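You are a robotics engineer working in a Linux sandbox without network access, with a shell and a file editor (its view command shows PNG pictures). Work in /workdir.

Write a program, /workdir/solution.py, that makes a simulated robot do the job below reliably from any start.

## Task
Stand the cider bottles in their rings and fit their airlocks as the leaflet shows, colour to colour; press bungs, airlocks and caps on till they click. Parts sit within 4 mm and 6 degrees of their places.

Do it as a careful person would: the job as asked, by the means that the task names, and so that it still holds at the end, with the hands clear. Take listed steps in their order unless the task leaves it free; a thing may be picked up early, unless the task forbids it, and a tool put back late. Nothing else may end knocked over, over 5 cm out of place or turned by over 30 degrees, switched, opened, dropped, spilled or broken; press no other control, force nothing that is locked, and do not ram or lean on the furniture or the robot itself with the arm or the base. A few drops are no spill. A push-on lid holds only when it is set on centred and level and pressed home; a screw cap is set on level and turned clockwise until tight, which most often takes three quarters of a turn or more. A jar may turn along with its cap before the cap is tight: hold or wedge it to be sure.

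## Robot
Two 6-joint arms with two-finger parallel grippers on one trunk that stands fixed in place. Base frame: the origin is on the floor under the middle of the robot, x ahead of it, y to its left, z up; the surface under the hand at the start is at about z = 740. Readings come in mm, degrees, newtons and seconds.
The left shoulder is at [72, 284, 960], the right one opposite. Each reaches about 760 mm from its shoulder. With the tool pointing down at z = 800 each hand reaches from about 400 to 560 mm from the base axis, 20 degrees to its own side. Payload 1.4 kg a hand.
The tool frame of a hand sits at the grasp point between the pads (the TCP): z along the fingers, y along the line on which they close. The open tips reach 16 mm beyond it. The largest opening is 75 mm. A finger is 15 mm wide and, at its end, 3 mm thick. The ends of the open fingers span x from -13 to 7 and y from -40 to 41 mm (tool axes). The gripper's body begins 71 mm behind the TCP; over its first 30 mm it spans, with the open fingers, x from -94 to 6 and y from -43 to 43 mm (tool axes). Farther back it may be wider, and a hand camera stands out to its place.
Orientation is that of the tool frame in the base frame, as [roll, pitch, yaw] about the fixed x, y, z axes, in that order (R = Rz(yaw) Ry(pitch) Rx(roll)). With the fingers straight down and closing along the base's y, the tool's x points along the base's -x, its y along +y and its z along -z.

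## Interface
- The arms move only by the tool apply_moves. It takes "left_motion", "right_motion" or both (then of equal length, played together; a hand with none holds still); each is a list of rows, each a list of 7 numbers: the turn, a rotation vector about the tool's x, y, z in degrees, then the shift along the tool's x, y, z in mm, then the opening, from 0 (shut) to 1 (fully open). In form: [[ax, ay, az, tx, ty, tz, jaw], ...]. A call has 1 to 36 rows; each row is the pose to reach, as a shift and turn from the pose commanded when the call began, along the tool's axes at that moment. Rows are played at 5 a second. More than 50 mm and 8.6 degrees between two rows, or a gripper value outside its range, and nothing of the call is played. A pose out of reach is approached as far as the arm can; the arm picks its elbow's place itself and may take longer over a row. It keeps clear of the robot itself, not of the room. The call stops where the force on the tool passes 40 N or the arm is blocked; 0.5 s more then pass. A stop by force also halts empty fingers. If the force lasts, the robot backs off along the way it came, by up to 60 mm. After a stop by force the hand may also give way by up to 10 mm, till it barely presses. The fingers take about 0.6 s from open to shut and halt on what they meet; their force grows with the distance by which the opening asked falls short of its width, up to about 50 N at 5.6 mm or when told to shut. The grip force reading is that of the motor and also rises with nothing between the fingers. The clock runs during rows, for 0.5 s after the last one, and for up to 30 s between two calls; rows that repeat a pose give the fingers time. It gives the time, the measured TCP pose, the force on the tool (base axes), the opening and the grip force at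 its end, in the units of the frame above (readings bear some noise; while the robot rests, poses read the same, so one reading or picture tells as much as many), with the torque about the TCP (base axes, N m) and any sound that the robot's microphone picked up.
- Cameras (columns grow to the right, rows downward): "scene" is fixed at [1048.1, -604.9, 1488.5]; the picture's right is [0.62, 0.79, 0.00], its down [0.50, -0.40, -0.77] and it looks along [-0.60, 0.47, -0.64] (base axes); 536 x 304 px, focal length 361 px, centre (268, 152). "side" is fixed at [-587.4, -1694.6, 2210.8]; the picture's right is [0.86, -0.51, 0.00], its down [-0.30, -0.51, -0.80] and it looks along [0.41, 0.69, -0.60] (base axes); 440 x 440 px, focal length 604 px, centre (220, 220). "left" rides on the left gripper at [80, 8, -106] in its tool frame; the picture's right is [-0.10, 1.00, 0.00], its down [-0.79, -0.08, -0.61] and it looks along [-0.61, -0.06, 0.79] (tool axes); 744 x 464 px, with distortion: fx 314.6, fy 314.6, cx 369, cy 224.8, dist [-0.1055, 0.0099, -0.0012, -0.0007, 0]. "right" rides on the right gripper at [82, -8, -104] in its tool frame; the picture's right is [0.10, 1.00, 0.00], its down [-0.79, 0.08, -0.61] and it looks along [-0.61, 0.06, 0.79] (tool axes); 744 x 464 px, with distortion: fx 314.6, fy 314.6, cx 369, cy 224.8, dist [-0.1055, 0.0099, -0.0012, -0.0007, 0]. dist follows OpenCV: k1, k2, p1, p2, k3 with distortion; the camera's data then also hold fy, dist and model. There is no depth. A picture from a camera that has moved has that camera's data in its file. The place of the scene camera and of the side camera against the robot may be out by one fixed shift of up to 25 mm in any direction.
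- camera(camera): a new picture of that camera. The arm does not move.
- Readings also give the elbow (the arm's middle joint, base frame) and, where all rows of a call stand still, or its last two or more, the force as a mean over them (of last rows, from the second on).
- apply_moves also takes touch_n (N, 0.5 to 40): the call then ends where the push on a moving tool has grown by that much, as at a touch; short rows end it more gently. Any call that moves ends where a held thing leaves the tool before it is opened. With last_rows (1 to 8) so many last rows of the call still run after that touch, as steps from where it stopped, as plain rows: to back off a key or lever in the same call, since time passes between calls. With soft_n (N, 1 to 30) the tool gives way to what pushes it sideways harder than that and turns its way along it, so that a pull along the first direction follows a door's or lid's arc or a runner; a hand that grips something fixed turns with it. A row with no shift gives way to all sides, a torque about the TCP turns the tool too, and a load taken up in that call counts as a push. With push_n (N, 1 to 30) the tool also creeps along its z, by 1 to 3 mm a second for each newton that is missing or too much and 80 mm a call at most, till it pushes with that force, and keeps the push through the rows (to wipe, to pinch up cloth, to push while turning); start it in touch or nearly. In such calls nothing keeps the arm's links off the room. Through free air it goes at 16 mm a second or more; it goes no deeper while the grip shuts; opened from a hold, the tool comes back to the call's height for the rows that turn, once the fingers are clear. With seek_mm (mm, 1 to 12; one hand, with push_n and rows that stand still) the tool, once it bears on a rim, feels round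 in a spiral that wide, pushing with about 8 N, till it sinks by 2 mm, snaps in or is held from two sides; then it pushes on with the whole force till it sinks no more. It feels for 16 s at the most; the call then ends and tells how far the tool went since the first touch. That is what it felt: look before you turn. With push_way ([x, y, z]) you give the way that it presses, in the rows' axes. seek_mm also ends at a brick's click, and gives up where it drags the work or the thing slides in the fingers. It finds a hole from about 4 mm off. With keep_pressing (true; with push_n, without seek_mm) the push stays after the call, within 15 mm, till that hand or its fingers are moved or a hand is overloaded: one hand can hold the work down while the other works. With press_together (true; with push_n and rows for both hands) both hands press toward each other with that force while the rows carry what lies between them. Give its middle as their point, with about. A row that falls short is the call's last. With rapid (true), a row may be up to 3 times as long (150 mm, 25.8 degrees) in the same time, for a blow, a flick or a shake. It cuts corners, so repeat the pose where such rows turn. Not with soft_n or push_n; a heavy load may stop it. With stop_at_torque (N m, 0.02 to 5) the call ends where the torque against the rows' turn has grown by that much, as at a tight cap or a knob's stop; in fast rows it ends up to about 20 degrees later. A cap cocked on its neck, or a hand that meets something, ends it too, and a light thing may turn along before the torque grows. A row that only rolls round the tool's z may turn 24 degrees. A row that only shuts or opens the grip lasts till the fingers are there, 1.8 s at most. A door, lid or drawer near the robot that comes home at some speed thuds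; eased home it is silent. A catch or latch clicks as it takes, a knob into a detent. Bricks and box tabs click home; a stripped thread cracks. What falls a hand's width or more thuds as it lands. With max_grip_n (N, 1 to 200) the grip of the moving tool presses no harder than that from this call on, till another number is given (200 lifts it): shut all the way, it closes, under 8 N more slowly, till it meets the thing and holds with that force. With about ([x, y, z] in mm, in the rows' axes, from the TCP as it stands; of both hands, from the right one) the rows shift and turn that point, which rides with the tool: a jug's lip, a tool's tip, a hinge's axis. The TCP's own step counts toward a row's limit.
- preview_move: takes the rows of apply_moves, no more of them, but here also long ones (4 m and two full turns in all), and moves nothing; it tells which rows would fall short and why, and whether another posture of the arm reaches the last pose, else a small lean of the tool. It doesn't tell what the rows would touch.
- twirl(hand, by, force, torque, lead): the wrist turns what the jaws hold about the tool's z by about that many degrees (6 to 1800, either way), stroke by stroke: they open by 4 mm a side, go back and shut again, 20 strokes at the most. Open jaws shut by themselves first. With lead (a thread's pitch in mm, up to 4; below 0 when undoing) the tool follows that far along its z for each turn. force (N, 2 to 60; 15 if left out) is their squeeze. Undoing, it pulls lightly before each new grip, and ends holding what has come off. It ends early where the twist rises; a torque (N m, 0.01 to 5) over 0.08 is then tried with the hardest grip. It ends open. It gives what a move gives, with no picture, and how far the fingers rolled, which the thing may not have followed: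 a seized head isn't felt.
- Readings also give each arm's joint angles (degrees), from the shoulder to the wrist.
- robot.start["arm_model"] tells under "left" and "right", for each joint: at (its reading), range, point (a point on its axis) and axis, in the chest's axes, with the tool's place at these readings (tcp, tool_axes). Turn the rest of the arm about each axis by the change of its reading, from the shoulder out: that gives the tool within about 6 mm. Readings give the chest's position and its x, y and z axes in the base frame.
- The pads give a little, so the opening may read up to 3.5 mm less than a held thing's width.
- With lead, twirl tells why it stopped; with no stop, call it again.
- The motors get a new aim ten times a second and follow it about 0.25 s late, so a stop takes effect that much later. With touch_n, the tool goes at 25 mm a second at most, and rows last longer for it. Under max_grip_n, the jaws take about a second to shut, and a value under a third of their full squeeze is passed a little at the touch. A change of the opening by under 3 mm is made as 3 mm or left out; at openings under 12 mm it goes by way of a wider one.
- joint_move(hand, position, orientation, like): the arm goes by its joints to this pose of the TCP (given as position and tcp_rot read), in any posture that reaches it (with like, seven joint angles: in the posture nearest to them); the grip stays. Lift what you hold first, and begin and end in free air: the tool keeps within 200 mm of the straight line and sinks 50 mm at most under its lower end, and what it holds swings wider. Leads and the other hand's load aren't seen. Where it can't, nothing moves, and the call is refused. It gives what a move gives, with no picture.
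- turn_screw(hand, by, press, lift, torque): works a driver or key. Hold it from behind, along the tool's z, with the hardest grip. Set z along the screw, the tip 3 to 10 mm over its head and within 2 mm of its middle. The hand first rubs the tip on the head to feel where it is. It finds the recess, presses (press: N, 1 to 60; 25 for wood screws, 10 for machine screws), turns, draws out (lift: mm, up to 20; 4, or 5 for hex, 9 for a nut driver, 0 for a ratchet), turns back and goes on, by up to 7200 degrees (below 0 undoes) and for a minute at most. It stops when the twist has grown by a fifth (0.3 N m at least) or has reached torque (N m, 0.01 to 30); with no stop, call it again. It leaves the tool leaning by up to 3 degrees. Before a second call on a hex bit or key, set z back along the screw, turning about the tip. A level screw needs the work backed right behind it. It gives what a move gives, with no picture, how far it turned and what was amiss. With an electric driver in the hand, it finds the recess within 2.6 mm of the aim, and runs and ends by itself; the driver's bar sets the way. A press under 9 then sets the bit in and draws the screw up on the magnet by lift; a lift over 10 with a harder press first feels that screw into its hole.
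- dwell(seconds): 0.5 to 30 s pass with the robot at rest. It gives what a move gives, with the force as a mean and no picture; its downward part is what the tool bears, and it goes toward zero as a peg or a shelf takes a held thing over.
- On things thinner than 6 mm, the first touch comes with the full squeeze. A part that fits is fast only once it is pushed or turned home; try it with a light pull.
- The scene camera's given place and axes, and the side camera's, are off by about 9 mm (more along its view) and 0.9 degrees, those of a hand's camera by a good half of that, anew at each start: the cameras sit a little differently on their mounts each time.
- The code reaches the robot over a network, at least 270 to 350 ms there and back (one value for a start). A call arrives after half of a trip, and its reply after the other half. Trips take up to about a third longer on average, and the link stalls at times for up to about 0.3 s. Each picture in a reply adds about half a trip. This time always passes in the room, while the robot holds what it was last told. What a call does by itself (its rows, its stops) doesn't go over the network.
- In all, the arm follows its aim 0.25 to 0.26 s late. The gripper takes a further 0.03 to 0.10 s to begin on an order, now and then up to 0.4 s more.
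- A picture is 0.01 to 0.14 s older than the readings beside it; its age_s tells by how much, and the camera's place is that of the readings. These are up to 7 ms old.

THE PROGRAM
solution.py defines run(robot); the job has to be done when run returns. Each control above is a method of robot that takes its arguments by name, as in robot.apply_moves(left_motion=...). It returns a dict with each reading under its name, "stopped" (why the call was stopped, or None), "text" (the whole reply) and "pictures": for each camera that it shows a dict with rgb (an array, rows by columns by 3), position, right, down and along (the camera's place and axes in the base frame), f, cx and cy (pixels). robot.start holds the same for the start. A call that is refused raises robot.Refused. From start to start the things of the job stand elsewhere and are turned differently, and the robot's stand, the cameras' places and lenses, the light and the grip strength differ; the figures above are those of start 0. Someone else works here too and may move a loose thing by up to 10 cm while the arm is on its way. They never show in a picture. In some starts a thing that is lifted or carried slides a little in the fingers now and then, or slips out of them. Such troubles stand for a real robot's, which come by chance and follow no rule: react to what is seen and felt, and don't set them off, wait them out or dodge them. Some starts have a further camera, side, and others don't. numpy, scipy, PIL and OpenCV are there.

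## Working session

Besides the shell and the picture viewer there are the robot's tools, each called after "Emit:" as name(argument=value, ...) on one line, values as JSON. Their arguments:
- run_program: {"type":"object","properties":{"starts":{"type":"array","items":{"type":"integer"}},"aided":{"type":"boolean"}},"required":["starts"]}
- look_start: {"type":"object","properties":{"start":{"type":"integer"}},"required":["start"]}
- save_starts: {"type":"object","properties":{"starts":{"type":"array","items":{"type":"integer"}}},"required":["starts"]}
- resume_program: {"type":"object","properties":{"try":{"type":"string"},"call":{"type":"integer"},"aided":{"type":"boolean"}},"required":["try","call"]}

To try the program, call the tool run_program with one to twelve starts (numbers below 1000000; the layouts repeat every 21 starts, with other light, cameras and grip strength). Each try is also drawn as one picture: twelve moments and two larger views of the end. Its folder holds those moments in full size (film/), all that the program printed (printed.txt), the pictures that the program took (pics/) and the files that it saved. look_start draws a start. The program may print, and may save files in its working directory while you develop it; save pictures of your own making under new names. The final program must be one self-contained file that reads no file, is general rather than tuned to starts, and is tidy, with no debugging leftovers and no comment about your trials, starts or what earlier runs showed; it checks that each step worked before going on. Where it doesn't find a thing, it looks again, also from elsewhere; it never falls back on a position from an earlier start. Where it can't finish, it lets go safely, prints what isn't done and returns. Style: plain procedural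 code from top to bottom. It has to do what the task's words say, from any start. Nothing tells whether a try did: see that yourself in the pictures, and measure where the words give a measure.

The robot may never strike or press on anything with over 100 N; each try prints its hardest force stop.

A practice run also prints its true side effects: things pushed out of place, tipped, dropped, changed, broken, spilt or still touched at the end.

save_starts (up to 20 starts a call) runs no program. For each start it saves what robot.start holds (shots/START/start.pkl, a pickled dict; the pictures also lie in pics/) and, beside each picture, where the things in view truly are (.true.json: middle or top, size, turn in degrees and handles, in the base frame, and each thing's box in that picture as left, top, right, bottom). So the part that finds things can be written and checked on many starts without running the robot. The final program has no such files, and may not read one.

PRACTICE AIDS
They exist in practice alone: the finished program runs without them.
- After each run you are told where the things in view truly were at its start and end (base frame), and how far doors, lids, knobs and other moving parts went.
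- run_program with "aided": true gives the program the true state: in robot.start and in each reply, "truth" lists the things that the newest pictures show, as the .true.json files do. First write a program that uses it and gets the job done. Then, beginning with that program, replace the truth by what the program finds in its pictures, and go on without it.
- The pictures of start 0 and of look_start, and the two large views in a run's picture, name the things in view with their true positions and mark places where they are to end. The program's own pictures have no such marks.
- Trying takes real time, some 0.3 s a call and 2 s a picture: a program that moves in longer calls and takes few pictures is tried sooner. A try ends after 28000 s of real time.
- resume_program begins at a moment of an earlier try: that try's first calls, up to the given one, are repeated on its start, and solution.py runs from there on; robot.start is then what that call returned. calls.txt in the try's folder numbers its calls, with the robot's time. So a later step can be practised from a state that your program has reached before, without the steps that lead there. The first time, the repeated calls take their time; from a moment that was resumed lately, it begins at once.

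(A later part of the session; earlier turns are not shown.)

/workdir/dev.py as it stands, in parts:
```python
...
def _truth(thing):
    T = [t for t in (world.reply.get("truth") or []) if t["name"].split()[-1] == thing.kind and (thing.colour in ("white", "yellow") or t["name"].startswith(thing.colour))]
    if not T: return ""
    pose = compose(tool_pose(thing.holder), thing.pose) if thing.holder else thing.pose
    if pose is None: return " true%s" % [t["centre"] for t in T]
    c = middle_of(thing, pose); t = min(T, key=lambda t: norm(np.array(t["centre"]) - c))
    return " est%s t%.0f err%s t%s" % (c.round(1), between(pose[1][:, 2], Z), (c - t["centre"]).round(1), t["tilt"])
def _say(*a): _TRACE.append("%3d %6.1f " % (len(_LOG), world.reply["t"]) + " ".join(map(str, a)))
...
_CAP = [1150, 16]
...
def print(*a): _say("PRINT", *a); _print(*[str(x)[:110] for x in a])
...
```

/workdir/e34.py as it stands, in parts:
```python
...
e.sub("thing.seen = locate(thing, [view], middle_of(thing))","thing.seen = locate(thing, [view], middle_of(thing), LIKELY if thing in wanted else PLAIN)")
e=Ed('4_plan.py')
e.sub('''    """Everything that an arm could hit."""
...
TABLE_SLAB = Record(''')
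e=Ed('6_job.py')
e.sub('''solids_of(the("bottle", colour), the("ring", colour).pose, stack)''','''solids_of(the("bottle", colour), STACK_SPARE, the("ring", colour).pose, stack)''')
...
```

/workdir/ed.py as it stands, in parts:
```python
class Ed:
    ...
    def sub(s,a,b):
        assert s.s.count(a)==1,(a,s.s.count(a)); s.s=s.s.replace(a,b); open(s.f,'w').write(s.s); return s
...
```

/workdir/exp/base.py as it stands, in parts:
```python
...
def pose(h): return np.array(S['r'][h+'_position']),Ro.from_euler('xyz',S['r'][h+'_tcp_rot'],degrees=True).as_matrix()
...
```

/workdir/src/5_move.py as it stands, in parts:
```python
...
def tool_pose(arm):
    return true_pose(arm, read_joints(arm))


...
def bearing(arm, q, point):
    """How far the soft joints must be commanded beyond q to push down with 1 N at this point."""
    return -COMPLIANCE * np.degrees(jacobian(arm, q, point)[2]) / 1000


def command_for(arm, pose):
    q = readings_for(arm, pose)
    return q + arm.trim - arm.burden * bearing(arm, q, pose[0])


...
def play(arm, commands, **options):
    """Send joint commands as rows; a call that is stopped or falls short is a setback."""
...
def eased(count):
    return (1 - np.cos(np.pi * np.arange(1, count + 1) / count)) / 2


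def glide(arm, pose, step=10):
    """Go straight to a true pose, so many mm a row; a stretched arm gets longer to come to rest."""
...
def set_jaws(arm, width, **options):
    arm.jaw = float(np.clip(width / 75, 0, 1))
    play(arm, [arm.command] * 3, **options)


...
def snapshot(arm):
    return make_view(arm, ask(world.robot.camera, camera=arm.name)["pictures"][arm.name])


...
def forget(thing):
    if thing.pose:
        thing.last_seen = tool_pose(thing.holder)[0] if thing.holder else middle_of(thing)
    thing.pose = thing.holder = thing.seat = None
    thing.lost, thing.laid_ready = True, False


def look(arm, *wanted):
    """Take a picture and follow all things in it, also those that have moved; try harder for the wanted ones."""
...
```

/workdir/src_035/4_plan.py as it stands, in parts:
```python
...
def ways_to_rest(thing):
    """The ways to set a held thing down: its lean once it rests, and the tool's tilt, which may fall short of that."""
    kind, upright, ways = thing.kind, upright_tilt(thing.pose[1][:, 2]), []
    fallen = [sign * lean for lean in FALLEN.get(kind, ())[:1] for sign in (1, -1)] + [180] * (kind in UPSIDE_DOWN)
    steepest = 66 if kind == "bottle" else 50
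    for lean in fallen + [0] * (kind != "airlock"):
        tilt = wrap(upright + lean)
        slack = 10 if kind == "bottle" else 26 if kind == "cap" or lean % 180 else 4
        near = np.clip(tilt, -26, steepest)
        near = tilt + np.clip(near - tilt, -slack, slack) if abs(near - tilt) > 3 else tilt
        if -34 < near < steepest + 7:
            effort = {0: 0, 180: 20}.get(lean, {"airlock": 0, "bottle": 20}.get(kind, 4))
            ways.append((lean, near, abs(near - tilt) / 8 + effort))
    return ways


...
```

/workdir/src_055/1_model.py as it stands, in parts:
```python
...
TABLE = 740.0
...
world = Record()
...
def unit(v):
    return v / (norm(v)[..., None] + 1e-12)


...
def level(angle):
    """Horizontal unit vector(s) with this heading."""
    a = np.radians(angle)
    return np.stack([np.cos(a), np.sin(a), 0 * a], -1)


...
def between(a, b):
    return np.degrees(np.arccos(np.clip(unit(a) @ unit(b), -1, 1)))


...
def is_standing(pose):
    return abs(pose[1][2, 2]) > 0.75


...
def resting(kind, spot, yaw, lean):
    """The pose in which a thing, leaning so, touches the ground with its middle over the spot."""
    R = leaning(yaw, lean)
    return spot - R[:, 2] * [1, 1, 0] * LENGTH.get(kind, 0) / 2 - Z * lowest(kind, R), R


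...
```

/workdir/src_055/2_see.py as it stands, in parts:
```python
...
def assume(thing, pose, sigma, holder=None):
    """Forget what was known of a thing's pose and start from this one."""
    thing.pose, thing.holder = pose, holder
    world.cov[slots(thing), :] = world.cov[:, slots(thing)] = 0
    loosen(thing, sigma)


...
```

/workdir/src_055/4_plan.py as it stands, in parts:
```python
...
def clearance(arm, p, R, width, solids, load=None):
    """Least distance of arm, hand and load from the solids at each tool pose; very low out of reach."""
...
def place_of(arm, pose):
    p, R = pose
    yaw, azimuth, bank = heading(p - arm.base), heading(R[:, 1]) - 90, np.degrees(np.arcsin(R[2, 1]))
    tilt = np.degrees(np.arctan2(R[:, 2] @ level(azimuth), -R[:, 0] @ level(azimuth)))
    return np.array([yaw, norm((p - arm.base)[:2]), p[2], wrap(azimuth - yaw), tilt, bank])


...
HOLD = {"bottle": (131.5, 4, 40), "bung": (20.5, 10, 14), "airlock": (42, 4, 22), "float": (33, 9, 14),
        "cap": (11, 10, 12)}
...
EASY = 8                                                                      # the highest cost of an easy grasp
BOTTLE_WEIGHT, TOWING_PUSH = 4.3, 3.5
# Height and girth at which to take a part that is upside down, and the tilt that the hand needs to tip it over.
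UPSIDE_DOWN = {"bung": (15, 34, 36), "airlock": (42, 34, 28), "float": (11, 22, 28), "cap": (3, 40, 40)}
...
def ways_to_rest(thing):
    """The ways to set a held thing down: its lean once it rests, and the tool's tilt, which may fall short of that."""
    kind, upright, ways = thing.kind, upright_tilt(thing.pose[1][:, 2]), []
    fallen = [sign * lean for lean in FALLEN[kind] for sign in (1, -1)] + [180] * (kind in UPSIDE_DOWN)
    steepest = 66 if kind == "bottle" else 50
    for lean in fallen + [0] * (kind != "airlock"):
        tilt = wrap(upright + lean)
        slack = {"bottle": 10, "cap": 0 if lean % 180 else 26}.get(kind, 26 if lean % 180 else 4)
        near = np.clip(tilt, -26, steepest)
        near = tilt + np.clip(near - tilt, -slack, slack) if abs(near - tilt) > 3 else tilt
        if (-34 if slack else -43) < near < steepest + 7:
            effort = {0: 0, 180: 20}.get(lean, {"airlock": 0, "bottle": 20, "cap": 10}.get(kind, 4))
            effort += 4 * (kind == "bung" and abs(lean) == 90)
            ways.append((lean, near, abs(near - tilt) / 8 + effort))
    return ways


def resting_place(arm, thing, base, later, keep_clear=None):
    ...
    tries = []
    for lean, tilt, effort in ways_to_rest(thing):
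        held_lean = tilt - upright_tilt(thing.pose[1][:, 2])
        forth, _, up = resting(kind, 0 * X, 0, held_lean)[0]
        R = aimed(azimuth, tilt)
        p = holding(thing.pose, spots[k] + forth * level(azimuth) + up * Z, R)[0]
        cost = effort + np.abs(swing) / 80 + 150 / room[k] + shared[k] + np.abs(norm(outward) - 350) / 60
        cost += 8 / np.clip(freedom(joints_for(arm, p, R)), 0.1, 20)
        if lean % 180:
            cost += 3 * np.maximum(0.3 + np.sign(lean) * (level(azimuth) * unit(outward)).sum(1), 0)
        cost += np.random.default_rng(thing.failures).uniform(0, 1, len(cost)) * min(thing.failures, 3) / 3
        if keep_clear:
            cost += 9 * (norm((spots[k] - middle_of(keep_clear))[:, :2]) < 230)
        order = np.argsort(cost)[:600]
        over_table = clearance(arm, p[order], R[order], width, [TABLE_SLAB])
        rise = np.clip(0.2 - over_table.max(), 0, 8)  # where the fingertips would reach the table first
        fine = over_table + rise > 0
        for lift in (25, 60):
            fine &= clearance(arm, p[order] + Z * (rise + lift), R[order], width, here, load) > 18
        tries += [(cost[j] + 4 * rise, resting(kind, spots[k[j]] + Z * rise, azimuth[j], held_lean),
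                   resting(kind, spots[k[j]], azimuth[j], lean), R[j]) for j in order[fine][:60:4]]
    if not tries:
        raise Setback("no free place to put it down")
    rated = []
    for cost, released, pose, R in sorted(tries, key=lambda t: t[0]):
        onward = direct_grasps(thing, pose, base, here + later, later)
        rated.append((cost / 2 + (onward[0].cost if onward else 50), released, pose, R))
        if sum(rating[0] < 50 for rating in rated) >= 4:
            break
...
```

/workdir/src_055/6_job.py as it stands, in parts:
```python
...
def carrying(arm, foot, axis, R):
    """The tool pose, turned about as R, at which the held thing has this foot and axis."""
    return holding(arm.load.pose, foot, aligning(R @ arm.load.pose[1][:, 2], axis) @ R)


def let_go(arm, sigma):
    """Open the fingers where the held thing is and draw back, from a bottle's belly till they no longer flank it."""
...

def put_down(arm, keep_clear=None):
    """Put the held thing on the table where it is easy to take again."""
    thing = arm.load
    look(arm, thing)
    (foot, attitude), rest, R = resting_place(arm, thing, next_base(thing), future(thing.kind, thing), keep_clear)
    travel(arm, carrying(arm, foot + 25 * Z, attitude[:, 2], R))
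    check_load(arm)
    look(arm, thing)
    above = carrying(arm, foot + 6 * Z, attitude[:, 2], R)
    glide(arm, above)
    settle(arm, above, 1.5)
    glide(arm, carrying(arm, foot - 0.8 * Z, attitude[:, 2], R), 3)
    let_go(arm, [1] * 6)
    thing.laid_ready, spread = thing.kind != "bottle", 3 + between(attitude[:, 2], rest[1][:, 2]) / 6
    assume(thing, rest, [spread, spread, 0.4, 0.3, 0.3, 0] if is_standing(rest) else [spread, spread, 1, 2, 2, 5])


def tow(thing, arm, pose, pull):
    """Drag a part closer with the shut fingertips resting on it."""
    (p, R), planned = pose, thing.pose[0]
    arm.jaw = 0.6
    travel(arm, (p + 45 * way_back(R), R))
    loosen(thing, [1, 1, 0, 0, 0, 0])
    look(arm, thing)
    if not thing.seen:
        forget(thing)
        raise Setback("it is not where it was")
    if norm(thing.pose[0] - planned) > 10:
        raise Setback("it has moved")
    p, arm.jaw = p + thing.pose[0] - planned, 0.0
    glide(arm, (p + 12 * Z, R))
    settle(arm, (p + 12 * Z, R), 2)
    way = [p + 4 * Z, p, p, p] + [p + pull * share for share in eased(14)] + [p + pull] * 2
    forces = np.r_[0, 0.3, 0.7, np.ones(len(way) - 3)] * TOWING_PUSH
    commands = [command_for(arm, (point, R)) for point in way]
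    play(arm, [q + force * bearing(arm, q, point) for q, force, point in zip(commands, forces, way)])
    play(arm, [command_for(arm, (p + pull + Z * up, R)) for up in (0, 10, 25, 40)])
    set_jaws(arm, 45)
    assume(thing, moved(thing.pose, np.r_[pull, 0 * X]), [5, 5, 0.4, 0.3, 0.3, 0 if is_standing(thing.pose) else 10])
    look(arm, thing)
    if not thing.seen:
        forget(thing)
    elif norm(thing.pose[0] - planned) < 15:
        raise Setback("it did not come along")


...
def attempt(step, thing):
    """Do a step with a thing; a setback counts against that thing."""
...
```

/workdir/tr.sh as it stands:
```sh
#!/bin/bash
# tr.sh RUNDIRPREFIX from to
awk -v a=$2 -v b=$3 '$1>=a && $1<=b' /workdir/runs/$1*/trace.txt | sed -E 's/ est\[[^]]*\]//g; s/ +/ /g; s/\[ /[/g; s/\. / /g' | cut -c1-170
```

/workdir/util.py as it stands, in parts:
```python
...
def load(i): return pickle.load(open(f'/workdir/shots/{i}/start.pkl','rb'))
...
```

```bash
cd /workdir && python - <<'E'
from ed import Ed
e=Ed('4_plan.py')
e.sub('''BOTTLE_WEIGHT, TOWING_PUSH = 4.3, 3.5
''','''BOTTLE_WEIGHT, DRAGGING_PUSH = 4.3, 3.5
TIPPING_PULL, TIPPING_GRIP = 28, 5                                            # to tip over a cap that stands on edge
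''')
e.sub('''"cap": 0 if lean % 180 else 26}''','''"cap": 8 if lean % 180 else 26}''')
e.sub('''        if (-34 if slack else -43) < near < steepest + 7:''','''        if -34 < near < steepest + 7:''')
e.sub('''        if lean % 180:
            cost += 3 * np.maximum(0.3 + np.sign(lean) * (level(azimuth) * unit(outward)).sum(1), 0)
''','''        pulls = 0 * p
        if lean % 180 and kind == "cap":  # it is not left on edge, but tipped over
            lean, pulls = 0, np.sign(lean) * level(azimuth) * TIPPING_PULL
        elif lean % 180:
            cost += 3 * np.maximum(0.3 + np.sign(lean) * (level(azimuth) * unit(outward)).sum(1), 0)
''')
e.sub('''        for lift in (25, 60):
            fine &= clearance(arm, p[order] + Z * (rise + lift), R[order], width, here, load) > 18
''','''        for lift in [25 * Z, 60 * Z] + [20 * Z + pulls[order]] * int(pulls.any()):
            fine &= clearance(arm, p[order] + Z * rise + lift, R[order], width, here, load) > 18
''')
e.sub('''                   resting(kind, spots[k[j]], azimuth[j], lean), R[j]) for j in order[fine][:60:4]]''','''                   resting(kind, spots[k[j]] + pulls[j], azimuth[j], lean), R[j]) for j in order[fine][:60:4]]''')
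e=Ed('6_job.py')
e.sub('''def put_down(arm, keep_clear=None):''','''def drag(arm, pose, pull):
    """Bear down lightly at this tool pose and keep that up along the pull."""
    p, R = pose
    way = [p + 4 * Z, p, p, p] + [p + pull * share for share in eased(14)] + [p + pull] * 2
    forces = np.r_[0, 0.3, 0.7, np.ones(len(way) - 3)] * DRAGGING_PUSH
    commands = [command_for(arm, (point, R)) for point in way]
    play(arm, [q + force * bearing(arm, q, point) for q, force, point in zip(commands, forces, way)])


def tip_over(arm, pose, axis):
    """Drag a cap on edge towards its open side: it swivels in the eased grip and drops the right way up."""
    pull = -TIPPING_PULL * unit(axis * [1, 1, 0]) - 4 * Z
    set_jaws(arm, 0, max_grip_n=TIPPING_GRIP)
    drag(arm, pose, pull)
    glide(arm, (pose[0] + pull, pose[1]))
    set_jaws(arm, 0, max_grip_n=HOLD["cap"][2])


def put_down(arm, keep_clear=None):''')
e.sub('''    glide(arm, carrying(arm, foot - 0.8 * Z, attitude[:, 2], R), 3)
    let_go(arm, [1] * 6)
    thing.laid_ready, spread = thing.kind != "bottle", 3 + between(attitude[:, 2], rest[1][:, 2]) / 6
    assume(thing, rest, [spread, spread, 0.4, 0.3, 0.3, 0] if is_standing(rest) else [spread, spread, 1, 2, 2, 5])
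''','''    down, fall = carrying(arm, foot - 0.8 * Z, attitude[:, 2], R), between(attitude[:, 2], rest[1][:, 2])
    if fall > 60:
        tip_over(arm, down, attitude[:, 2])
    else:
        glide(arm, down, 3)
    let_go(arm, [1] * 6)
    thing.laid_ready, spread = thing.kind != "bottle", 3 + min(fall, 30) / 6
    assume(thing, rest, [spread, spread, 0.4, 0.3, 0.3, 0] if is_standing(rest) else [spread, spread, 1, 2, 2, 5])
    if fall > 60:
        look(arm, thing)
''')
e.sub('''    way = [p + 4 * Z, p, p, p] + [p + pull * share for share in eased(14)] + [p + pull] * 2
    forces = np.r_[0, 0.3, 0.7, np.ones(len(way) - 3)] * TOWING_PUSH
    commands = [command_for(arm, (point, R)) for point in way]
    play(arm, [q + force * bearing(arm, q, point) for q, force, point in zip(commands, forces, way)])
''','''    drag(arm, (p, R), pull)
''')
E
grep -n "max_grip_n" src/*.py; awk 'length>120' src/*.py
cat > stress_flip3.py <<'E'
# ======== practice only: turn each cap over and back, without fitting anything
_ends0, _tip0, _drag0 = ends_agree, tip_over, drag
_n = [0]
def drag(arm, pose, pull):
    _drag0(arm, pose, pull)
    if arm.load:
        snapshot(arm); t = arm.load; _say("   DRAGGED grip", TIPPING_GRIP, "f", world.reply[arm.name + "_finger_force"], "off", (tool_pose(arm)[0] - pose[0] - pull).round(1), "tilt", place_of(arm, pose)[3:5].round(), _truth(t)[-5:])
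def _right(thing, n=3):
    for _ in range(n):
        if thing.holder: attempt(lambda part: put_down(part.holder), thing)
        elif not thing.pose: return
        elif thing.pose[1][2, 2] > 0.75: return
        else: attempt(relay, thing)
def do_step(kind):
    global ends_agree, TIPPING_GRIP
    for thing in [t for t in world.things if t.kind == "cap" and t.pose]:
        ends_agree = lambda v, t, p: 0 if t is thing else _ends0(v, t, p); _say("STRESS flip"); TIPPING_GRIP = 5
        thing.pose = resting("cap", np.r_[thing.pose[0][:2], TABLE], 0, 180)
        _right(thing)
        ends_agree = _ends0; _say("STRESS flipped", _truth(thing)); n = thing.failures; thing.failures = 0
        if not thing.holder: forget(thing); attempt(seek, thing)
        _say("STRESS found", _truth(thing)); was = thing.pose and round(thing.pose[1][2, 2], 1)
        _n[0] += 1; TIPPING_GRIP = (5, 12, 8)[_n[0] % 3]
        _right(thing, 1)
        print("FLIP", TIPPING_GRIP, n, was, thing.failures, _truth(thing)[-28:])
    return False
_CAP[:] = [600, 30]
E
bash mk.sh stress_flip3.py
```

```text
src/6_job.py:30:    set_jaws(arm, 0, max_grip_n=HOLD[thing.kind][2])
src/6_job.py:96:    set_jaws(arm, 0, max_grip_n=TIPPING_GRIP)
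src/6_job.py:99:    set_jaws(arm, 0, max_grip_n=HOLD["cap"][2])
src/6_job.py:356:        set_jaws(arm, 0, max_grip_n=35)
```

Emit:
run_program(starts=[165022,810206,363642,389179], aided=true)

```text
start 165022: the program ran to its end; ended at 566 s after 234 calls; force stops 0; side effects: none; picture: runs/062_start165022/film.png
truly, at the start (base frame, mm): red trial bottle middle [329.0, 678.0, 812.0], turned 75.0 degrees; airlock float middle [726.0, 338.0, 762.0], turned -26.0 degrees; green trial bottle middle [-4.0, 742.0, 812.0], turned 27.0 degrees; airlock float middle [488.0, 293.0, 762.0], turned 170.0 degrees; blue trial bottle middle [74.0, 649.0, 812.0], turned -171.0 degrees; airlock float middle [388.0, 488.0, 762.0], turned -143.0 degrees; red bung middle [565.0, 44.0, 753.0], turned 175.0 degrees; red airlock middle [415.0, 274.0, 757.0], turned -98.0 degrees; red airlock cap middle [762.0, 189.0, 747.0], turned 41.0 degrees; green bung middle [542.0, 524.0, 753.0], turned 126.0 degrees; green airlock middle [520.0, 426.0, 757.0], turned 73.0 degrees; green airlock cap middle [508.0, 204.0, 747.0], turned 159.0 degrees; blue bung middle [418.0, 106.0, 753.0], turned -105.0 degrees; blue airlock middle [488.0, 600.0, 758.0], turned 126.0 degrees; blue airlock cap middle [484.0, 545.0, 747.0], turned 132.0 degrees
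truly, at the end (base frame, mm): red trial bottle middle [329.0, 678.0, 812.0], turned 75.0 degrees; airlock float middle [726.0, 338.0, 762.0], turned -26.0 degrees; green trial bottle middle [-4.0, 742.0, 812.0], turned 27.0 degrees; airlock float middle [488.0, 293.0, 762.0], turned 170.0 degrees; blue trial bottle middle [74.0, 649.0, 812.0], turned -171.0 degrees; airlock float middle [388.0, 488.0, 762.0], turned -143.0 degrees; red bung middle [565.0, 44.0, 753.0], turned 175.0 degrees; red airlock middle [415.0, 274.0, 757.0], turned -98.0 degrees; red airlock cap middle [-72.0, 597.0, 747.0], turned -60.0 degrees; green bung middle [542.0, 524.0, 753.0], turned 126.0 degrees; green airlock middle [520.0, 426.0, 757.0], turned 73.0 degrees; green airlock cap middle [348.0, 190.0, 747.0], turned 151.0 degrees; blue bung middle [421.0, 104.0, 753.0], turned -105.0 degrees; blue airlock middle [515.0, 598.0, 757.0], turned 27.0 degrees; blue airlock cap middle [194.0, 667.0, 760.0], turned -143.0 degrees
FLIP 12 0 -1.0 0 ] t180 err[3.1 4.  0.1] t180
FLIP 8 0 1.0 0 9] t0 err[ 0.5  0.5 -0.1] t0
FLIP 5 0 -1.0 0  t91 err[ 3.2  1.7 -1.4] t90
Not fitted: red bottle, green bottle, blue bottle, red bung, green bung, blue bung, red cap, green cap, blue c
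calls 234 pics 78 t 566 cpu 90

start 810206: the program ran to its end; ended at 450 s after 188 calls; force stops 0; side effects: none; picture: runs/062_start810206/film.png
truly, at the start (base frame, mm): red trial bottle middle [421.0, 658.0, 812.0], turned 15.0 degrees; airlock float middle [536.0, 342.0, 762.0], turned -152.0 degrees; green trial bottle middle [555.0, 433.0, 812.0], turned -175.0 degrees; airlock float middle [721.0, -133.0, 762.0], turned -161.0 degrees; blue trial bottle middle [439.0, 491.0, 812.0], turned 1.0 degrees; airlock float middle [300.0, 118.0, 762.0], turned 156.0 degrees; red bung middle [735.0, -84.0, 753.0], turned -80.0 degrees; red airlock middle [620.0, -95.0, 757.0], turned 9.0 degrees; red airlock cap middle [559.0, -305.0, 747.0], turned -27.0 degrees; green bung middle [500.0, -180.0, 753.0], turned 57.0 degrees; green airlock middle [531.0, 110.0, 757.0], turned -131.0 degrees; green airlock cap middle [413.0, -134.0, 747.0], turned 85.0 degrees; blue bung middle [324.0, -59.0, 753.0], turned -131.0 degrees; blue airlock middle [639.0, 232.0, 757.0], turned 22.0 degrees; blue airlock cap middle [271.0, -152.0, 747.0], turned 92.0 degrees; airlock rack middle [560.0, -50.0, 755.0], turned -90.0 degrees
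truly, at the end (base frame, mm): red trial bottle middle [421.0, 658.0, 812.0], turned 15.0 degrees; airlock float middle [536.0, 342.0, 762.0], turned -152.0 degrees; green trial bottle middle [555.0, 433.0, 812.0], turned -175.0 degrees; airlock float middle [721.0, -133.0, 762.0], turned -161.0 degrees; blue trial bottle middle [439.0, 491.0, 812.0], turned 1.0 degrees; airlock float middle [300.0, 118.0, 762.0], turned 156.0 degrees; red bung middle [735.0, -84.0, 753.0], turned -80.0 degrees; red airlock middle [620.0, -95.0, 757.0], turned 9.0 degrees; red airlock cap middle [290.0, 566.0, 747.0], turned 7.0 degrees; green bung middle [500.0, -180.0, 753.0], turned 57.0 degrees; green airlock middle [531.0, 110.0, 757.0], turned -131.0 degrees; green airlock cap middle [257.0, 22.0, 747.0], turned -24.0 degrees; blue bung middle [324.0, -59.0, 753.0], turned -131.0 degrees; blue airlock middle [639.0, 232.0, 757.0], turned 22.0 degrees; blue airlock cap middle [295.0, 471.0, 760.0], turned -178.0 degrees
FLIP 12 0 -1.0 0  t0 err[-3.8  1.4 -0.2] t180
FLIP 8 0 -1.0 0  t0 err[41.   5.2  0. ] t180
FLIP 5 0 -1.0 0  t91 err[-3.4 -1.2 -0.3] t90
Not fitted: red bottle, green bottle, blue bottle, red bung, green bung, blue bung, red cap, green cap, blue c
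calls 188 pics 60 t 450 cpu 68

start 363642: the program ran to its end; ended at 550 s after 211 calls; force stops 0; side effects: none; picture: runs/062_start363642/film.png
truly, at the start (base frame, mm): red trial bottle middle [300.0, 390.0, 812.0], turned -46.0 degrees; airlock float middle [599.0, 64.0, 762.0], turned -158.0 degrees; green trial bottle middle [401.0, 257.0, 812.0], turned 152.0 degrees; airlock float middle [691.0, -13.0, 762.0], turned 84.0 degrees; blue trial bottle middle [698.0, 323.0, 812.0], turned 107.0 degrees; airlock float middle [610.0, -109.0, 762.0], turned 139.0 degrees; red bung middle [452.0, -256.0, 753.0], turned -89.0 degrees; red airlock middle [652.0, -178.0, 757.0], turned -95.0 degrees; red airlock cap middle [518.0, -227.0, 747.0], turned -147.0 degrees; green bung middle [556.0, -467.0, 753.0], turned -137.0 degrees; green airlock middle [502.0, -369.0, 757.0], turned 85.0 degrees; green airlock cap middle [460.0, -497.0, 747.0], turned 53.0 degrees; blue bung middle [442.0, -347.0, 753.0], turned -4.0 degrees; blue airlock middle [689.0, -285.0, 757.0], turned -83.0 degrees; blue airlock cap middle [299.0, -242.0, 747.0], turned 108.0 degrees; airlock rack middle [598.0, -297.0, 755.0], turned -90.0 degrees
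truly, at the end (base frame, mm): 
red cap: out of reach
drawing back: out of reach
red cap: out of reach
drawing back: out of reach
FLIP 12 1 -1.0 1  t97 err[ 0.5  2.  -1. ] t90
green cap: out of reach
drawing back: out of reach
green cap: out of reach
drawing back: out of reach
green cap: out of reach
drawing back: out of reach
green cap: it has moved
FLIP 8 3 -1.0 1 
FLIP 5 0 -1.0 0 
Not fitted: red bottle, green bottle, blue bottle, red bung, green bung, blue bung, red cap, green cap, blue c
calls 211 pics 59 t 550 cpu 104

start 389179: the program ran to its end; ended at 479 s after 198 calls; force stops 0; side effects: none; picture: runs/062_start389179/film.png
truly, at the start (base frame, mm): red trial bottle middle [254.0, 376.0, 812.0], turned 31.0 degrees; airlock float middle [604.0, -92.0, 762.0], turned -86.0 degrees; green trial bottle middle [430.0, 594.0, 812.0], turned -20.0 degrees; airlock float middle [556.0, 168.0, 762.0], turned 19.0 degrees; blue trial bottle middle [586.0, 613.0, 812.0], turned -75.0 degrees; airlock float middle [474.0, 174.0, 762.0], turned 59.0 degrees; red bung middle [401.0, -42.0, 753.0], turned 84.0 degrees; red airlock middle [432.0, 13.0, 757.0], turned -82.0 degrees; red airlock cap middle [628.0, -162.0, 747.0], turned 27.0 degrees; green bung middle [543.0, -220.0, 753.0], turned 33.0 degrees; green airlock middle [612.0, -4.0, 757.0], turned -33.0 degrees; green airlock cap middle [341.0, 30.0, 747.0], turned -33.0 degrees; blue bung middle [688.0, -75.0, 753.0], turned 176.0 degrees; blue airlock middle [642.0, 153.0, 757.0], turned 104.0 degrees; blue airlock cap middle [580.0, 283.0, 747.0], turned 23.0 degrees; airlock rack middle [547.0, 46.0, 755.0], turned -86.0 degrees
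truly, at the end (base frame, mm): red trial bottle middle [254.0, 376.0, 812.0], turned 31.0 degrees; airlock float middle [604.0, -92.0, 762.0], turned -86.0 degrees; green trial bottle middle [430.0, 594.0, 812.0], turned -20.0 degrees; airlock float middle [556.0, 168.0, 762.0], turned 19.0 degrees; blue trial bottle middle [586.0, 613.0, 812.0], turned -75.0 degrees; airlock float middle [474.0, 174.0, 762.0], turned 59.0 degrees; red bung middle [402.0, -48.0, 753.0], turned 79.0 degrees; red airlock middle [437.0, -8.0, 757.0], turned -83.0 degrees; red airlock cap middle [255.0, 582.0, 747.0], turned -96.0 degrees; green bung middle [543.0, -220.0, 753.0], turned 33.0 degrees; green airlock middle [612.0, -4.0, 757.0], turned -33.0 degrees; green airlock cap middle [344.0, 85.0, 760.0], turned -5.0 degrees; blue bung middle [688.0, -75.0, 753.0], turned 176.0 degrees; blue airlock middle [642.0, 153.0, 757.0], turned 104.0 degrees; blue airlock cap middle [323.0, 509.0, 747.0], turned -88.0 degrees
FLIP 12 0 -1.0 0 180 err[-6.2  1.3  0. ] t180
FLIP 8 0 -1.0 0  t87 err[-0.6  0.1 -0.9] t88
FLIP 5 0 -1.0 0 180 err[-4.7  0.8 -0. ] t180
Not fitted: red bottle, green bottle, blue bottle, red bung, green bung, blue bung, red cap, green cap, blue c
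calls 198 pics 60 t 479 cpu 73
```

```bash
cd /workdir && cp final_055.py solution.py; grep -h "DRAGGED\|FLIP\|STRESS f[lo][iu][pn][pd]" runs/062_*/trace.txt | cut -c1-130
```

```text
 87  232.5    DRAGGED grip 5 f 6.4 off [-2.5  1.2 -5.3] tilt [ 40. -31.]  t169
 92  239.1 STRESS flipped 
 96  249.5 STRESS found 
113  290.9    DRAGGED grip 12 f 13.6 off [ 5.4 -4.4  2.6] tilt [ 40. -31.] ] t92
118  297.8 PRINT FLIP 12 0 -1.0 0 ] t180 err[3.1 4.  0.1] t180
138  351.2    DRAGGED grip 5 f 6.5 off [-3.7  1.9  3.1] tilt [ -0. -29.] ] t91
158  391.2    DRAGGED grip 5 f 8.1 off [ 9.4 -3.2  2.1] tilt [-0. 16.] ] t56
163  398.2 STRESS flipped  est[349.  189.7 747. ] t0 err[ 1.  -0.3  0. ] t0
167  406.6 STRESS found  est[348.5 190.5 746.9] t0 err[ 0.5  0.5 -0.1] t0
167  406.6 PRINT FLIP 8 0 1.0 0 9] t0 err[ 0.5  0.5 -0.1] t0
199  488.1    DRAGGED grip 5 f 7.3 off [ 1.2 -1.1 -0.8] tilt [ 58. -31.]  t136
204  494.9 STRESS flipped  est[195.1 672.  747. ] t0 err[3.1 1.  0. ] t180
209  508.0 STRESS found  est[195.6 671.4 746.6] t180 err[ 3.6  0.4 -0.4] t180
227  550.1    DRAGGED grip 5 f 6.7 off [ 1.2 -4.5  0.5] tilt [ 59. -31.] ] t89
232  556.9 PRINT FLIP 5 0 -1.0 0  t91 err[ 3.2  1.7 -1.4] t90
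 64  176.2    DRAGGED grip 5 f 3.7 off [ 0.8 -1.1 -4.1] tilt [-79. -30.]  t158
 69  182.9 STRESS flipped  est[325.   -0.1 747. ] t0 err[ 2.  -0.1  0. ] t180
 73  194.6 STRESS found  est[324.6  -2.1 747. ] t180 err[ 1.6 -2.1 -0. ] t180
 93  247.6 PRINT FLIP 12 1 -1.0 1  t97 err[ 0.5  2.  -1. ] t90
142  367.5    DRAGGED grip 5 f 6.7 off [ 2.6 -2.3  1.2] tilt [ 99. -29.]  t129
147  375.2 STRESS flipped 
158  420.4 STRESS found 
162  438.3 PRINT FLIP 8 3 -1.0 1 
178  478.3    DRAGGED grip 5 f 7.3 off [ 4.4 -0.6  3. ] tilt [41. 54.] 
183  485.1 STRESS flipped 
188  496.6 STRESS found 
204  536.2    DRAGGED grip 5 f 7.4 off [ 4.6 -0.8  1.9] tilt [43. 54.] 
209  543.2 PRINT FLIP 5 0 -1.0 0 
 57  136.0    DRAGGED grip 5 f 6.4 off [-6.5 -2.2  3.9] tilt [-98. -30.] ] t82
 62  142.5 STRESS flipped 
 69  170.2 STRESS found 
 88  223.9    DRAGGED grip 12 f 11.8 off [ 1.3 -3.9  2.3] tilt [ 59. -31.] ] t90
 93  230.6 PRINT FLIP 12 0 -1.0 0 180 err[-6.2  1.3  0. ] t180
111  279.1    DRAGGED grip 5 f 8.6 off [-1.7 -0.9  4. ] tilt [-39. -28.] ] t80
116  286.1 STRESS flipped 
120  296.3 STRESS found 
138  341.3    DRAGGED grip 8 f 10.2 off [-0.6  3.1  1.9] tilt [-59. -31.] ] t88
143  348.0 PRINT FLIP 8 0 -1.0 0  t87 err[-0.6  0.1 -0.9] t88
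163  400.0    DRAGGED grip 5 f 6.0 off [ 0.6 -1.4  1.8] tilt [ 59. -28.] ] t98
168  406.7 STRESS flipped  est[311.8 562.1 747. ] t0 err[-5.2  2.1  0. ] t180
174  421.1 STRESS found  est[312.2 559.4 747. ] t180 err[-4.8 -0.6 -0. ] t180
190  462.4    DRAGGED grip 5 f 6.3 off [ 0.3 -4.1  3.2] tilt [ 58. -31.] ] t87
195  469.1 PRINT FLIP 5 0 -1.0 0 180 err[-4.7  0.8 -0. ] t180
 53  129.9    DRAGGED grip 5 f 4.9 off [-1.8  0.5 -0.3] tilt [-59. -29.]  t123
 58  136.3 STRESS flipped 
 64  160.6 STRESS found 
 82  212.3    DRAGGED grip 12 f 14.7 off [-0.9 -4.3  2.4] tilt [ 58. -30.] ] t94
 87  218.8 PRINT FLIP 12 0 -1.0 0  t0 err[-3.8  1.4 -0.2] t180
107  270.9    DRAGGED grip 5 f 7.1 off [-15.8   2.7  11.8] tilt [-38. -28.] ] t85
112  277.5 STRESS flipped 
116  287.6 STRESS found 
132  326.3    DRAGGED grip 8 f 7.5 off [-6.1  0.7  4.8] tilt [ 59. -31.] ] t70
137  332.7 PRINT FLIP 8 0 -1.0 0  t0 err[41.   5.2  0. ] t180
156  382.2    DRAGGED grip 5 f 5.7 off [ 0.6 -0.4 -0.4] tilt [ 78. -28.]  t135
161  388.6 STRESS flipped  est[299.9 503.2 747.1] t0 err[-4.1 -0.8  0.1] t180
165  399.8 STRESS found  est[300.1 502.3 746.8] t179 err[-3.9 -1.7 -0.2] t180
181  436.4    DRAGGED grip 5 f 8.1 off [-2.  -3.9  1.9] tilt [ 58. -30.] ] t85
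186  442.9 PRINT FLIP 5 0 -1.0 0  t91 err[-3.4 -1.2 -0.3] t90
```

```bash
cd /workdir && export OMP_NUM_THREADS=1 && ./tr.sh 062_start363642 74 94 | cut -c1-150 | grep -v locate; python - <<'E'
import pickle,numpy as np
s,L=pickle.load(open('runs/062_start363642/log.pkl','rb'))
for i,(k,r) in enumerate(L,1):
    if 'out of reach' in r['text'] and i<125:
        h='left' if 'left_motion' in k else 'right'
        print(i,h,len(k[h+'_motion']),r[h+'_position'],r[h+'_tcp_rot'],r[h+'_joint angles'],[l for l in r['text'].split('\n') if 'reach' in l][0][:260])
E
```

```text
 75 201.3 look cap-r[1.00 n75 s1.9] t180 err[0.4 -1.2 -0.3] t180
 77 204.6 look cap-r[0.99 n77 s1.4] t180 err[0.7 -0.3 -0.4] t180
 81 210.5 settle miss[-0.7 -0.4 -0.2] trim[-0.1 0.6 0.1 -1.6 0.8 -1.5]
 82 213.4 set_jaws w39.0 f14.9
 83 215.6 put_down right 
 84 215.6 look cap-r[0.89 n73 s0.8] t180 err[1.4 -0.8 -0.3] t180
 87 236.3 look cap-r[0.99 n83 s1.4] t100 err[1.8 -0.4 -0 ] t99
 90 240.8 settle miss[-1.1 -0.9 -0.7] trim[-0.1 -0.1 0.9 -1.1 1.7 -0.4]
 91 242.3 set_jaws w38.6 f14.7
 92 246.5 PRINT red cap: out of reach
 92 246.5 recover 
 93 247.6 PRINT drawing back: out of reach
 93 247.6 PRINT FLIP 12 1 -1.0 1 t97 err[0.5 2 -1 ] t90
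 93 247.6 STRESS flip
 93 247.6 pick cap-g ('r', [-26.0, 440.0, 757.0, 0.0, 52.0, 0.0], np.float64(40.0))
52 right 20 [299.1, 147.2, 775.4] [-173.9, -31.4, -26.0] [76.1, 68.2, 0.0, 56.5, 55.6, 121.9, -79.5] right hand out of reach, approached as far as the arm can: row 16 (row 16: the arm would meet the robot's body; short by 3.0 mm and 0.0 degrees)
53 right 4 [298.7, 147.4, 775.4] [-174.0, -31.2, -26.0] [76.1, 68.2, 0.0, 56.4, 55.7, 121.7, -79.5] right hand out of reach, approached as far as the arm can: row 1 (row 1: the arm would meet the robot's body; short by 4.0 mm and 0.0 degrees)
92 right 20 [301.1, 142.9, 778.7] [-174.0, -33.1, -26.3] [76.1, 67.9, 0.0, 57.3, 55.8, 123.5, -79.1] right hand out of reach, approached as far as the arm can: row 17 (row 17: the arm would meet the robot's body; short by 4.0 mm and 0.0 degrees)
93 right 4 [300.6, 143.3, 778.7] [-174.2, -32.8, -26.2] [76.1, 68.0, 0.0, 56.9, 56.1, 123.3, -79.1] right hand out of reach, approached as far as the arm can: row 1 (row 1: the arm would meet the robot's body; short by 4.0 mm and 0.0 degrees)
120 right 20 [297.9, 145.8, 772.2] [-174.7, -29.5, -25.8] [75.7, 68.0, 0.0, 56.6, 55.8, 119.9, -79.8] right hand out of reach, approached as far as the arm can: row 16 (row 16: the arm would meet the robot's body; short by 4.0 mm and 0.0 degrees)
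121 right 4 [297.3, 146.2, 771.6] [-174.8, -29.1, -25.8] [75.7, 68.0, 0.0, 56.6, 55.8, 119.5, -79.8] right hand out of reach, approached as far as the arm can: row 1 (row 1: the arm would meet the robot's body; short by 4.0 mm and 0.0 degrees)
```

```bash
cd /workdir; ls; wc -l src/*.py; diff -r src src_055 | head -200; cmp solution.py final_055.py && echo same
```

```text
aim.py
an1.py
an2.py
an3.py
an4.py
an5.py
an6.py
an7.py
audit.py
both.sh
cal21.py
cams.pkl
capdata.py
caps
cast.pkl
cast.py
cast2.py
cast3.py
cast4.py
cast5.py
crop.py
ctx.sh
cups.py
cups2.py
dev.py
dips.py
e33.py
e34.py
ed.py
elb.py
ends.pkl
ends2.pkl
ends2.py
ends3.py
ends4.py
ends5.py
ends6.py
ends7.py
ends_032_start268.pkl
ends_036_start420.pkl
ends_036_start429.pkl
ends_036_start433.pkl
ends_036_start435.pkl
ends_036_start440.pkl
ends_036_start445.pkl
ends_036_start448.pkl
ends_036_start453.pkl
ends_036_start457.pkl
ends_data.py
exp
expo.py
final_035.py
final_047.py
final_055.py
fl.py
fl2.py
fl3.py
fl4.py
fl5.py
fl6.py
fo.py
fp.py
j.py
kin.py
kin0.py
lay.pkl
lay.py
lc.py
lf.py
mapc.py
mapr.py
maps
mk.sh
mksv.py
mock.out
mock.py
mock_a.out
mock_b.out
msum.py
msum2.py
o1
o2
off.py
p.py
p1.pkl
p2.pkl
pc.py
pics
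ps.py
replay.py
rp.py
runs
shape1.py
shape2.py
shots
slips.py
solution.py
src
src_025
src_028
src_031
src_032
src_033
src_034
src_035
src_044
src_047
src_055
src_pre_p
start0
stress_bottle.py
stress_drop.py
stress_flip.py
stress_flip2.py
stress_flip3.py
stress_float.py
stress_misc.py
surveys
sv.py
synth.py
t1.py
t10.py
t11.py
t12.py
t13.py
t14.py
t15.py
t16.py
t2.py
t20.py
t21.py
t22.py
t23.py
t24.py
t25.py
t26.py
t27.py
t28.py
t29.py
t3.py
t30.py
t31.py
t32.py
t33.py
t34.py
t35.py
t36.py
t37.py
t38.py
t39.py
t4.py
t40.py
t41.py
t42.py
t43.py
t44.py
t45.py
t46.py
t47.py
t48.py
t49.py
t5.py
t50.py
t51.py
t52.py
t53.py
t54.py
t55.py
t6.py
t60.py
t61.py
t62.py
t63.py
t7.py
t70.py
t71.py
t72.py
t73.py
t74.py
t75.py
t76.py
t77.py
t78.py
t79.py
t8.py
t80.py
t81.py
t82.py
t83.py
t9.py
t90.py
t91.py
t92.py
top.py
tr.sh
util.py
view
vis0.py
   237 src/1_model.py
   524 src/2_see.py
   343 src/3_find.py
   498 src/4_plan.py
   276 src/5_move.py
   487 src/6_job.py
  2365 total
diff -r src/4_plan.py src_055/4_plan.py
210,211c210
< BOTTLE_WEIGHT, DRAGGING_PUSH = 4.3, 3.5
< TIPPING_PULL, TIPPING_GRIP = 28, 5                                            # to tip over a cap that stands on edge
---
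> BOTTLE_WEIGHT, TOWING_PUSH = 4.3, 3.5
448c447
<         slack = {"bottle": 10, "cap": 8 if lean % 180 else 26}.get(kind, 26 if lean % 180 else 4)
---
>         slack = {"bottle": 10, "cap": 0 if lean % 180 else 26}.get(kind, 26 if lean % 180 else 4)
451c450
<         if -34 < near < steepest + 7:
---
>         if (-34 if slack else -43) < near < steepest + 7:
474,477c473
<         pulls = 0 * p
<         if lean % 180 and kind == "cap":  # it is not left on edge, but tipped over
<             lean, pulls = 0, np.sign(lean) * level(azimuth) * TIPPING_PULL
<         elif lean % 180:
---
>         if lean % 180:
486,487c482,483
<         for lift in [25 * Z, 60 * Z] + [20 * Z + pulls[order]] * int(pulls.any()):
<             fine &= clearance(arm, p[order] + Z * rise + lift, R[order], width, here, load) > 18
---
>         for lift in (25, 60):
>             fine &= clearance(arm, p[order] + Z * (rise + lift), R[order], width, here, load) > 18
489c485
<                    resting(kind, spots[k[j]] + pulls[j], azimuth[j], lean), R[j]) for j in order[fine][:60:4]]
---
>                    resting(kind, spots[k[j]], azimuth[j], lean), R[j]) for j in order[fine][:60:4]]
diff -r src/5_move.py src_055/5_move.py
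31c31
< def within_limits(q, spare=3):
---
> def within_limits(q):
33c33
<     excess = max(LIMITS[0, 2] + spare - q[2], 0)
---
>     excess = max(LIMITS[0, 2] + 3 - q[2], 0)
37,42d36
< def steady_command(arm, pose):
<     """A command with some more bend in the elbow of an arm held out level: nearly straight, it starts to swing."""
<     q = command_for(arm, pose)
<     return within_limits(q, np.interp(q[1], [60, 70], [3, 6.5]))
< 
< 
85c79
<     commands = [steady_command(arm, moved(start, twist * share)) for share in eased(count)]
---
>     commands = [command_for(arm, moved(start, twist * share)) for share in eased(count)]
128,129c122,124
<         play(arm, [steady_command(arm, pose) for pose in zip(*poses_at(arm, places))])
<         if norm(tool_pose(arm)[0] - p[-1]) > 20:
---
>         play(arm, [command_for(arm, pose) for pose in zip(*poses_at(arm, places))])
>         drift, goal = tool_pose(arm)[0] - p[-1], arm.command
>         if norm(drift) > 20:
131d125
<         drift, goal = arm.reading[0] - forward(arm, arm.command)[0], arm.command
diff -r src/6_job.py src_055/6_job.py
84,101d83
< def drag(arm, pose, pull):
<     """Bear down lightly at this tool pose and keep that up along the pull."""
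<     p, R = pose
<     way = [p + 4 * Z, p, p, p] + [p + pull * share for share in eased(14)] + [p + pull] * 2
<     forces = np.r_[0, 0.3, 0.7, np.ones(len(way) - 3)] * DRAGGING_PUSH
<     commands = [command_for(arm, (point, R)) for point in way]
<     play(arm, [q + force * bearing(arm, q, point) for q, force, point in zip(commands, forces, way)])
< 
< 
< def tip_over(arm, pose, axis):
<     """Drag a cap on edge towards its open side: it swivels in the eased grip and drops the right way up."""
<     pull = -TIPPING_PULL * unit(axis * [1, 1, 0]) - 4 * Z
<     set_jaws(arm, 0, max_grip_n=TIPPING_GRIP)
<     drag(arm, pose, pull)
<     glide(arm, (pose[0] + pull, pose[1]))
<     set_jaws(arm, 0, max_grip_n=HOLD["cap"][2])
< 
< 
113,117c95
<     down, fall = carrying(arm, foot - 0.8 * Z, attitude[:, 2], R), between(attitude[:, 2], rest[1][:, 2])
<     if fall > 60:
<         tip_over(arm, down, attitude[:, 2])
<     else:
<         glide(arm, down, 3)
---
>     glide(arm, carrying(arm, foot - 0.8 * Z, attitude[:, 2], R), 3)
119c97
<     thing.laid_ready, spread = thing.kind != "bottle", 3 + min(fall, 30) / 6
---
>     thing.laid_ready, spread = thing.kind != "bottle", 3 + between(attitude[:, 2], rest[1][:, 2]) / 6
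121,122d98
<     if fall > 60:
<         look(arm, thing)
140c116,119
<     drag(arm, (p, R), pull)
---
>     way = [p + 4 * Z, p, p, p] + [p + pull * share for share in eased(14)] + [p + pull] * 2
>     forces = np.r_[0, 0.3, 0.7, np.ones(len(way) - 3)] * TOWING_PUSH
>     commands = [command_for(arm, (point, R)) for point in way]
>     play(arm, [q + force * bearing(arm, q, point) for q, force, point in zip(commands, forces, way)])
same
```

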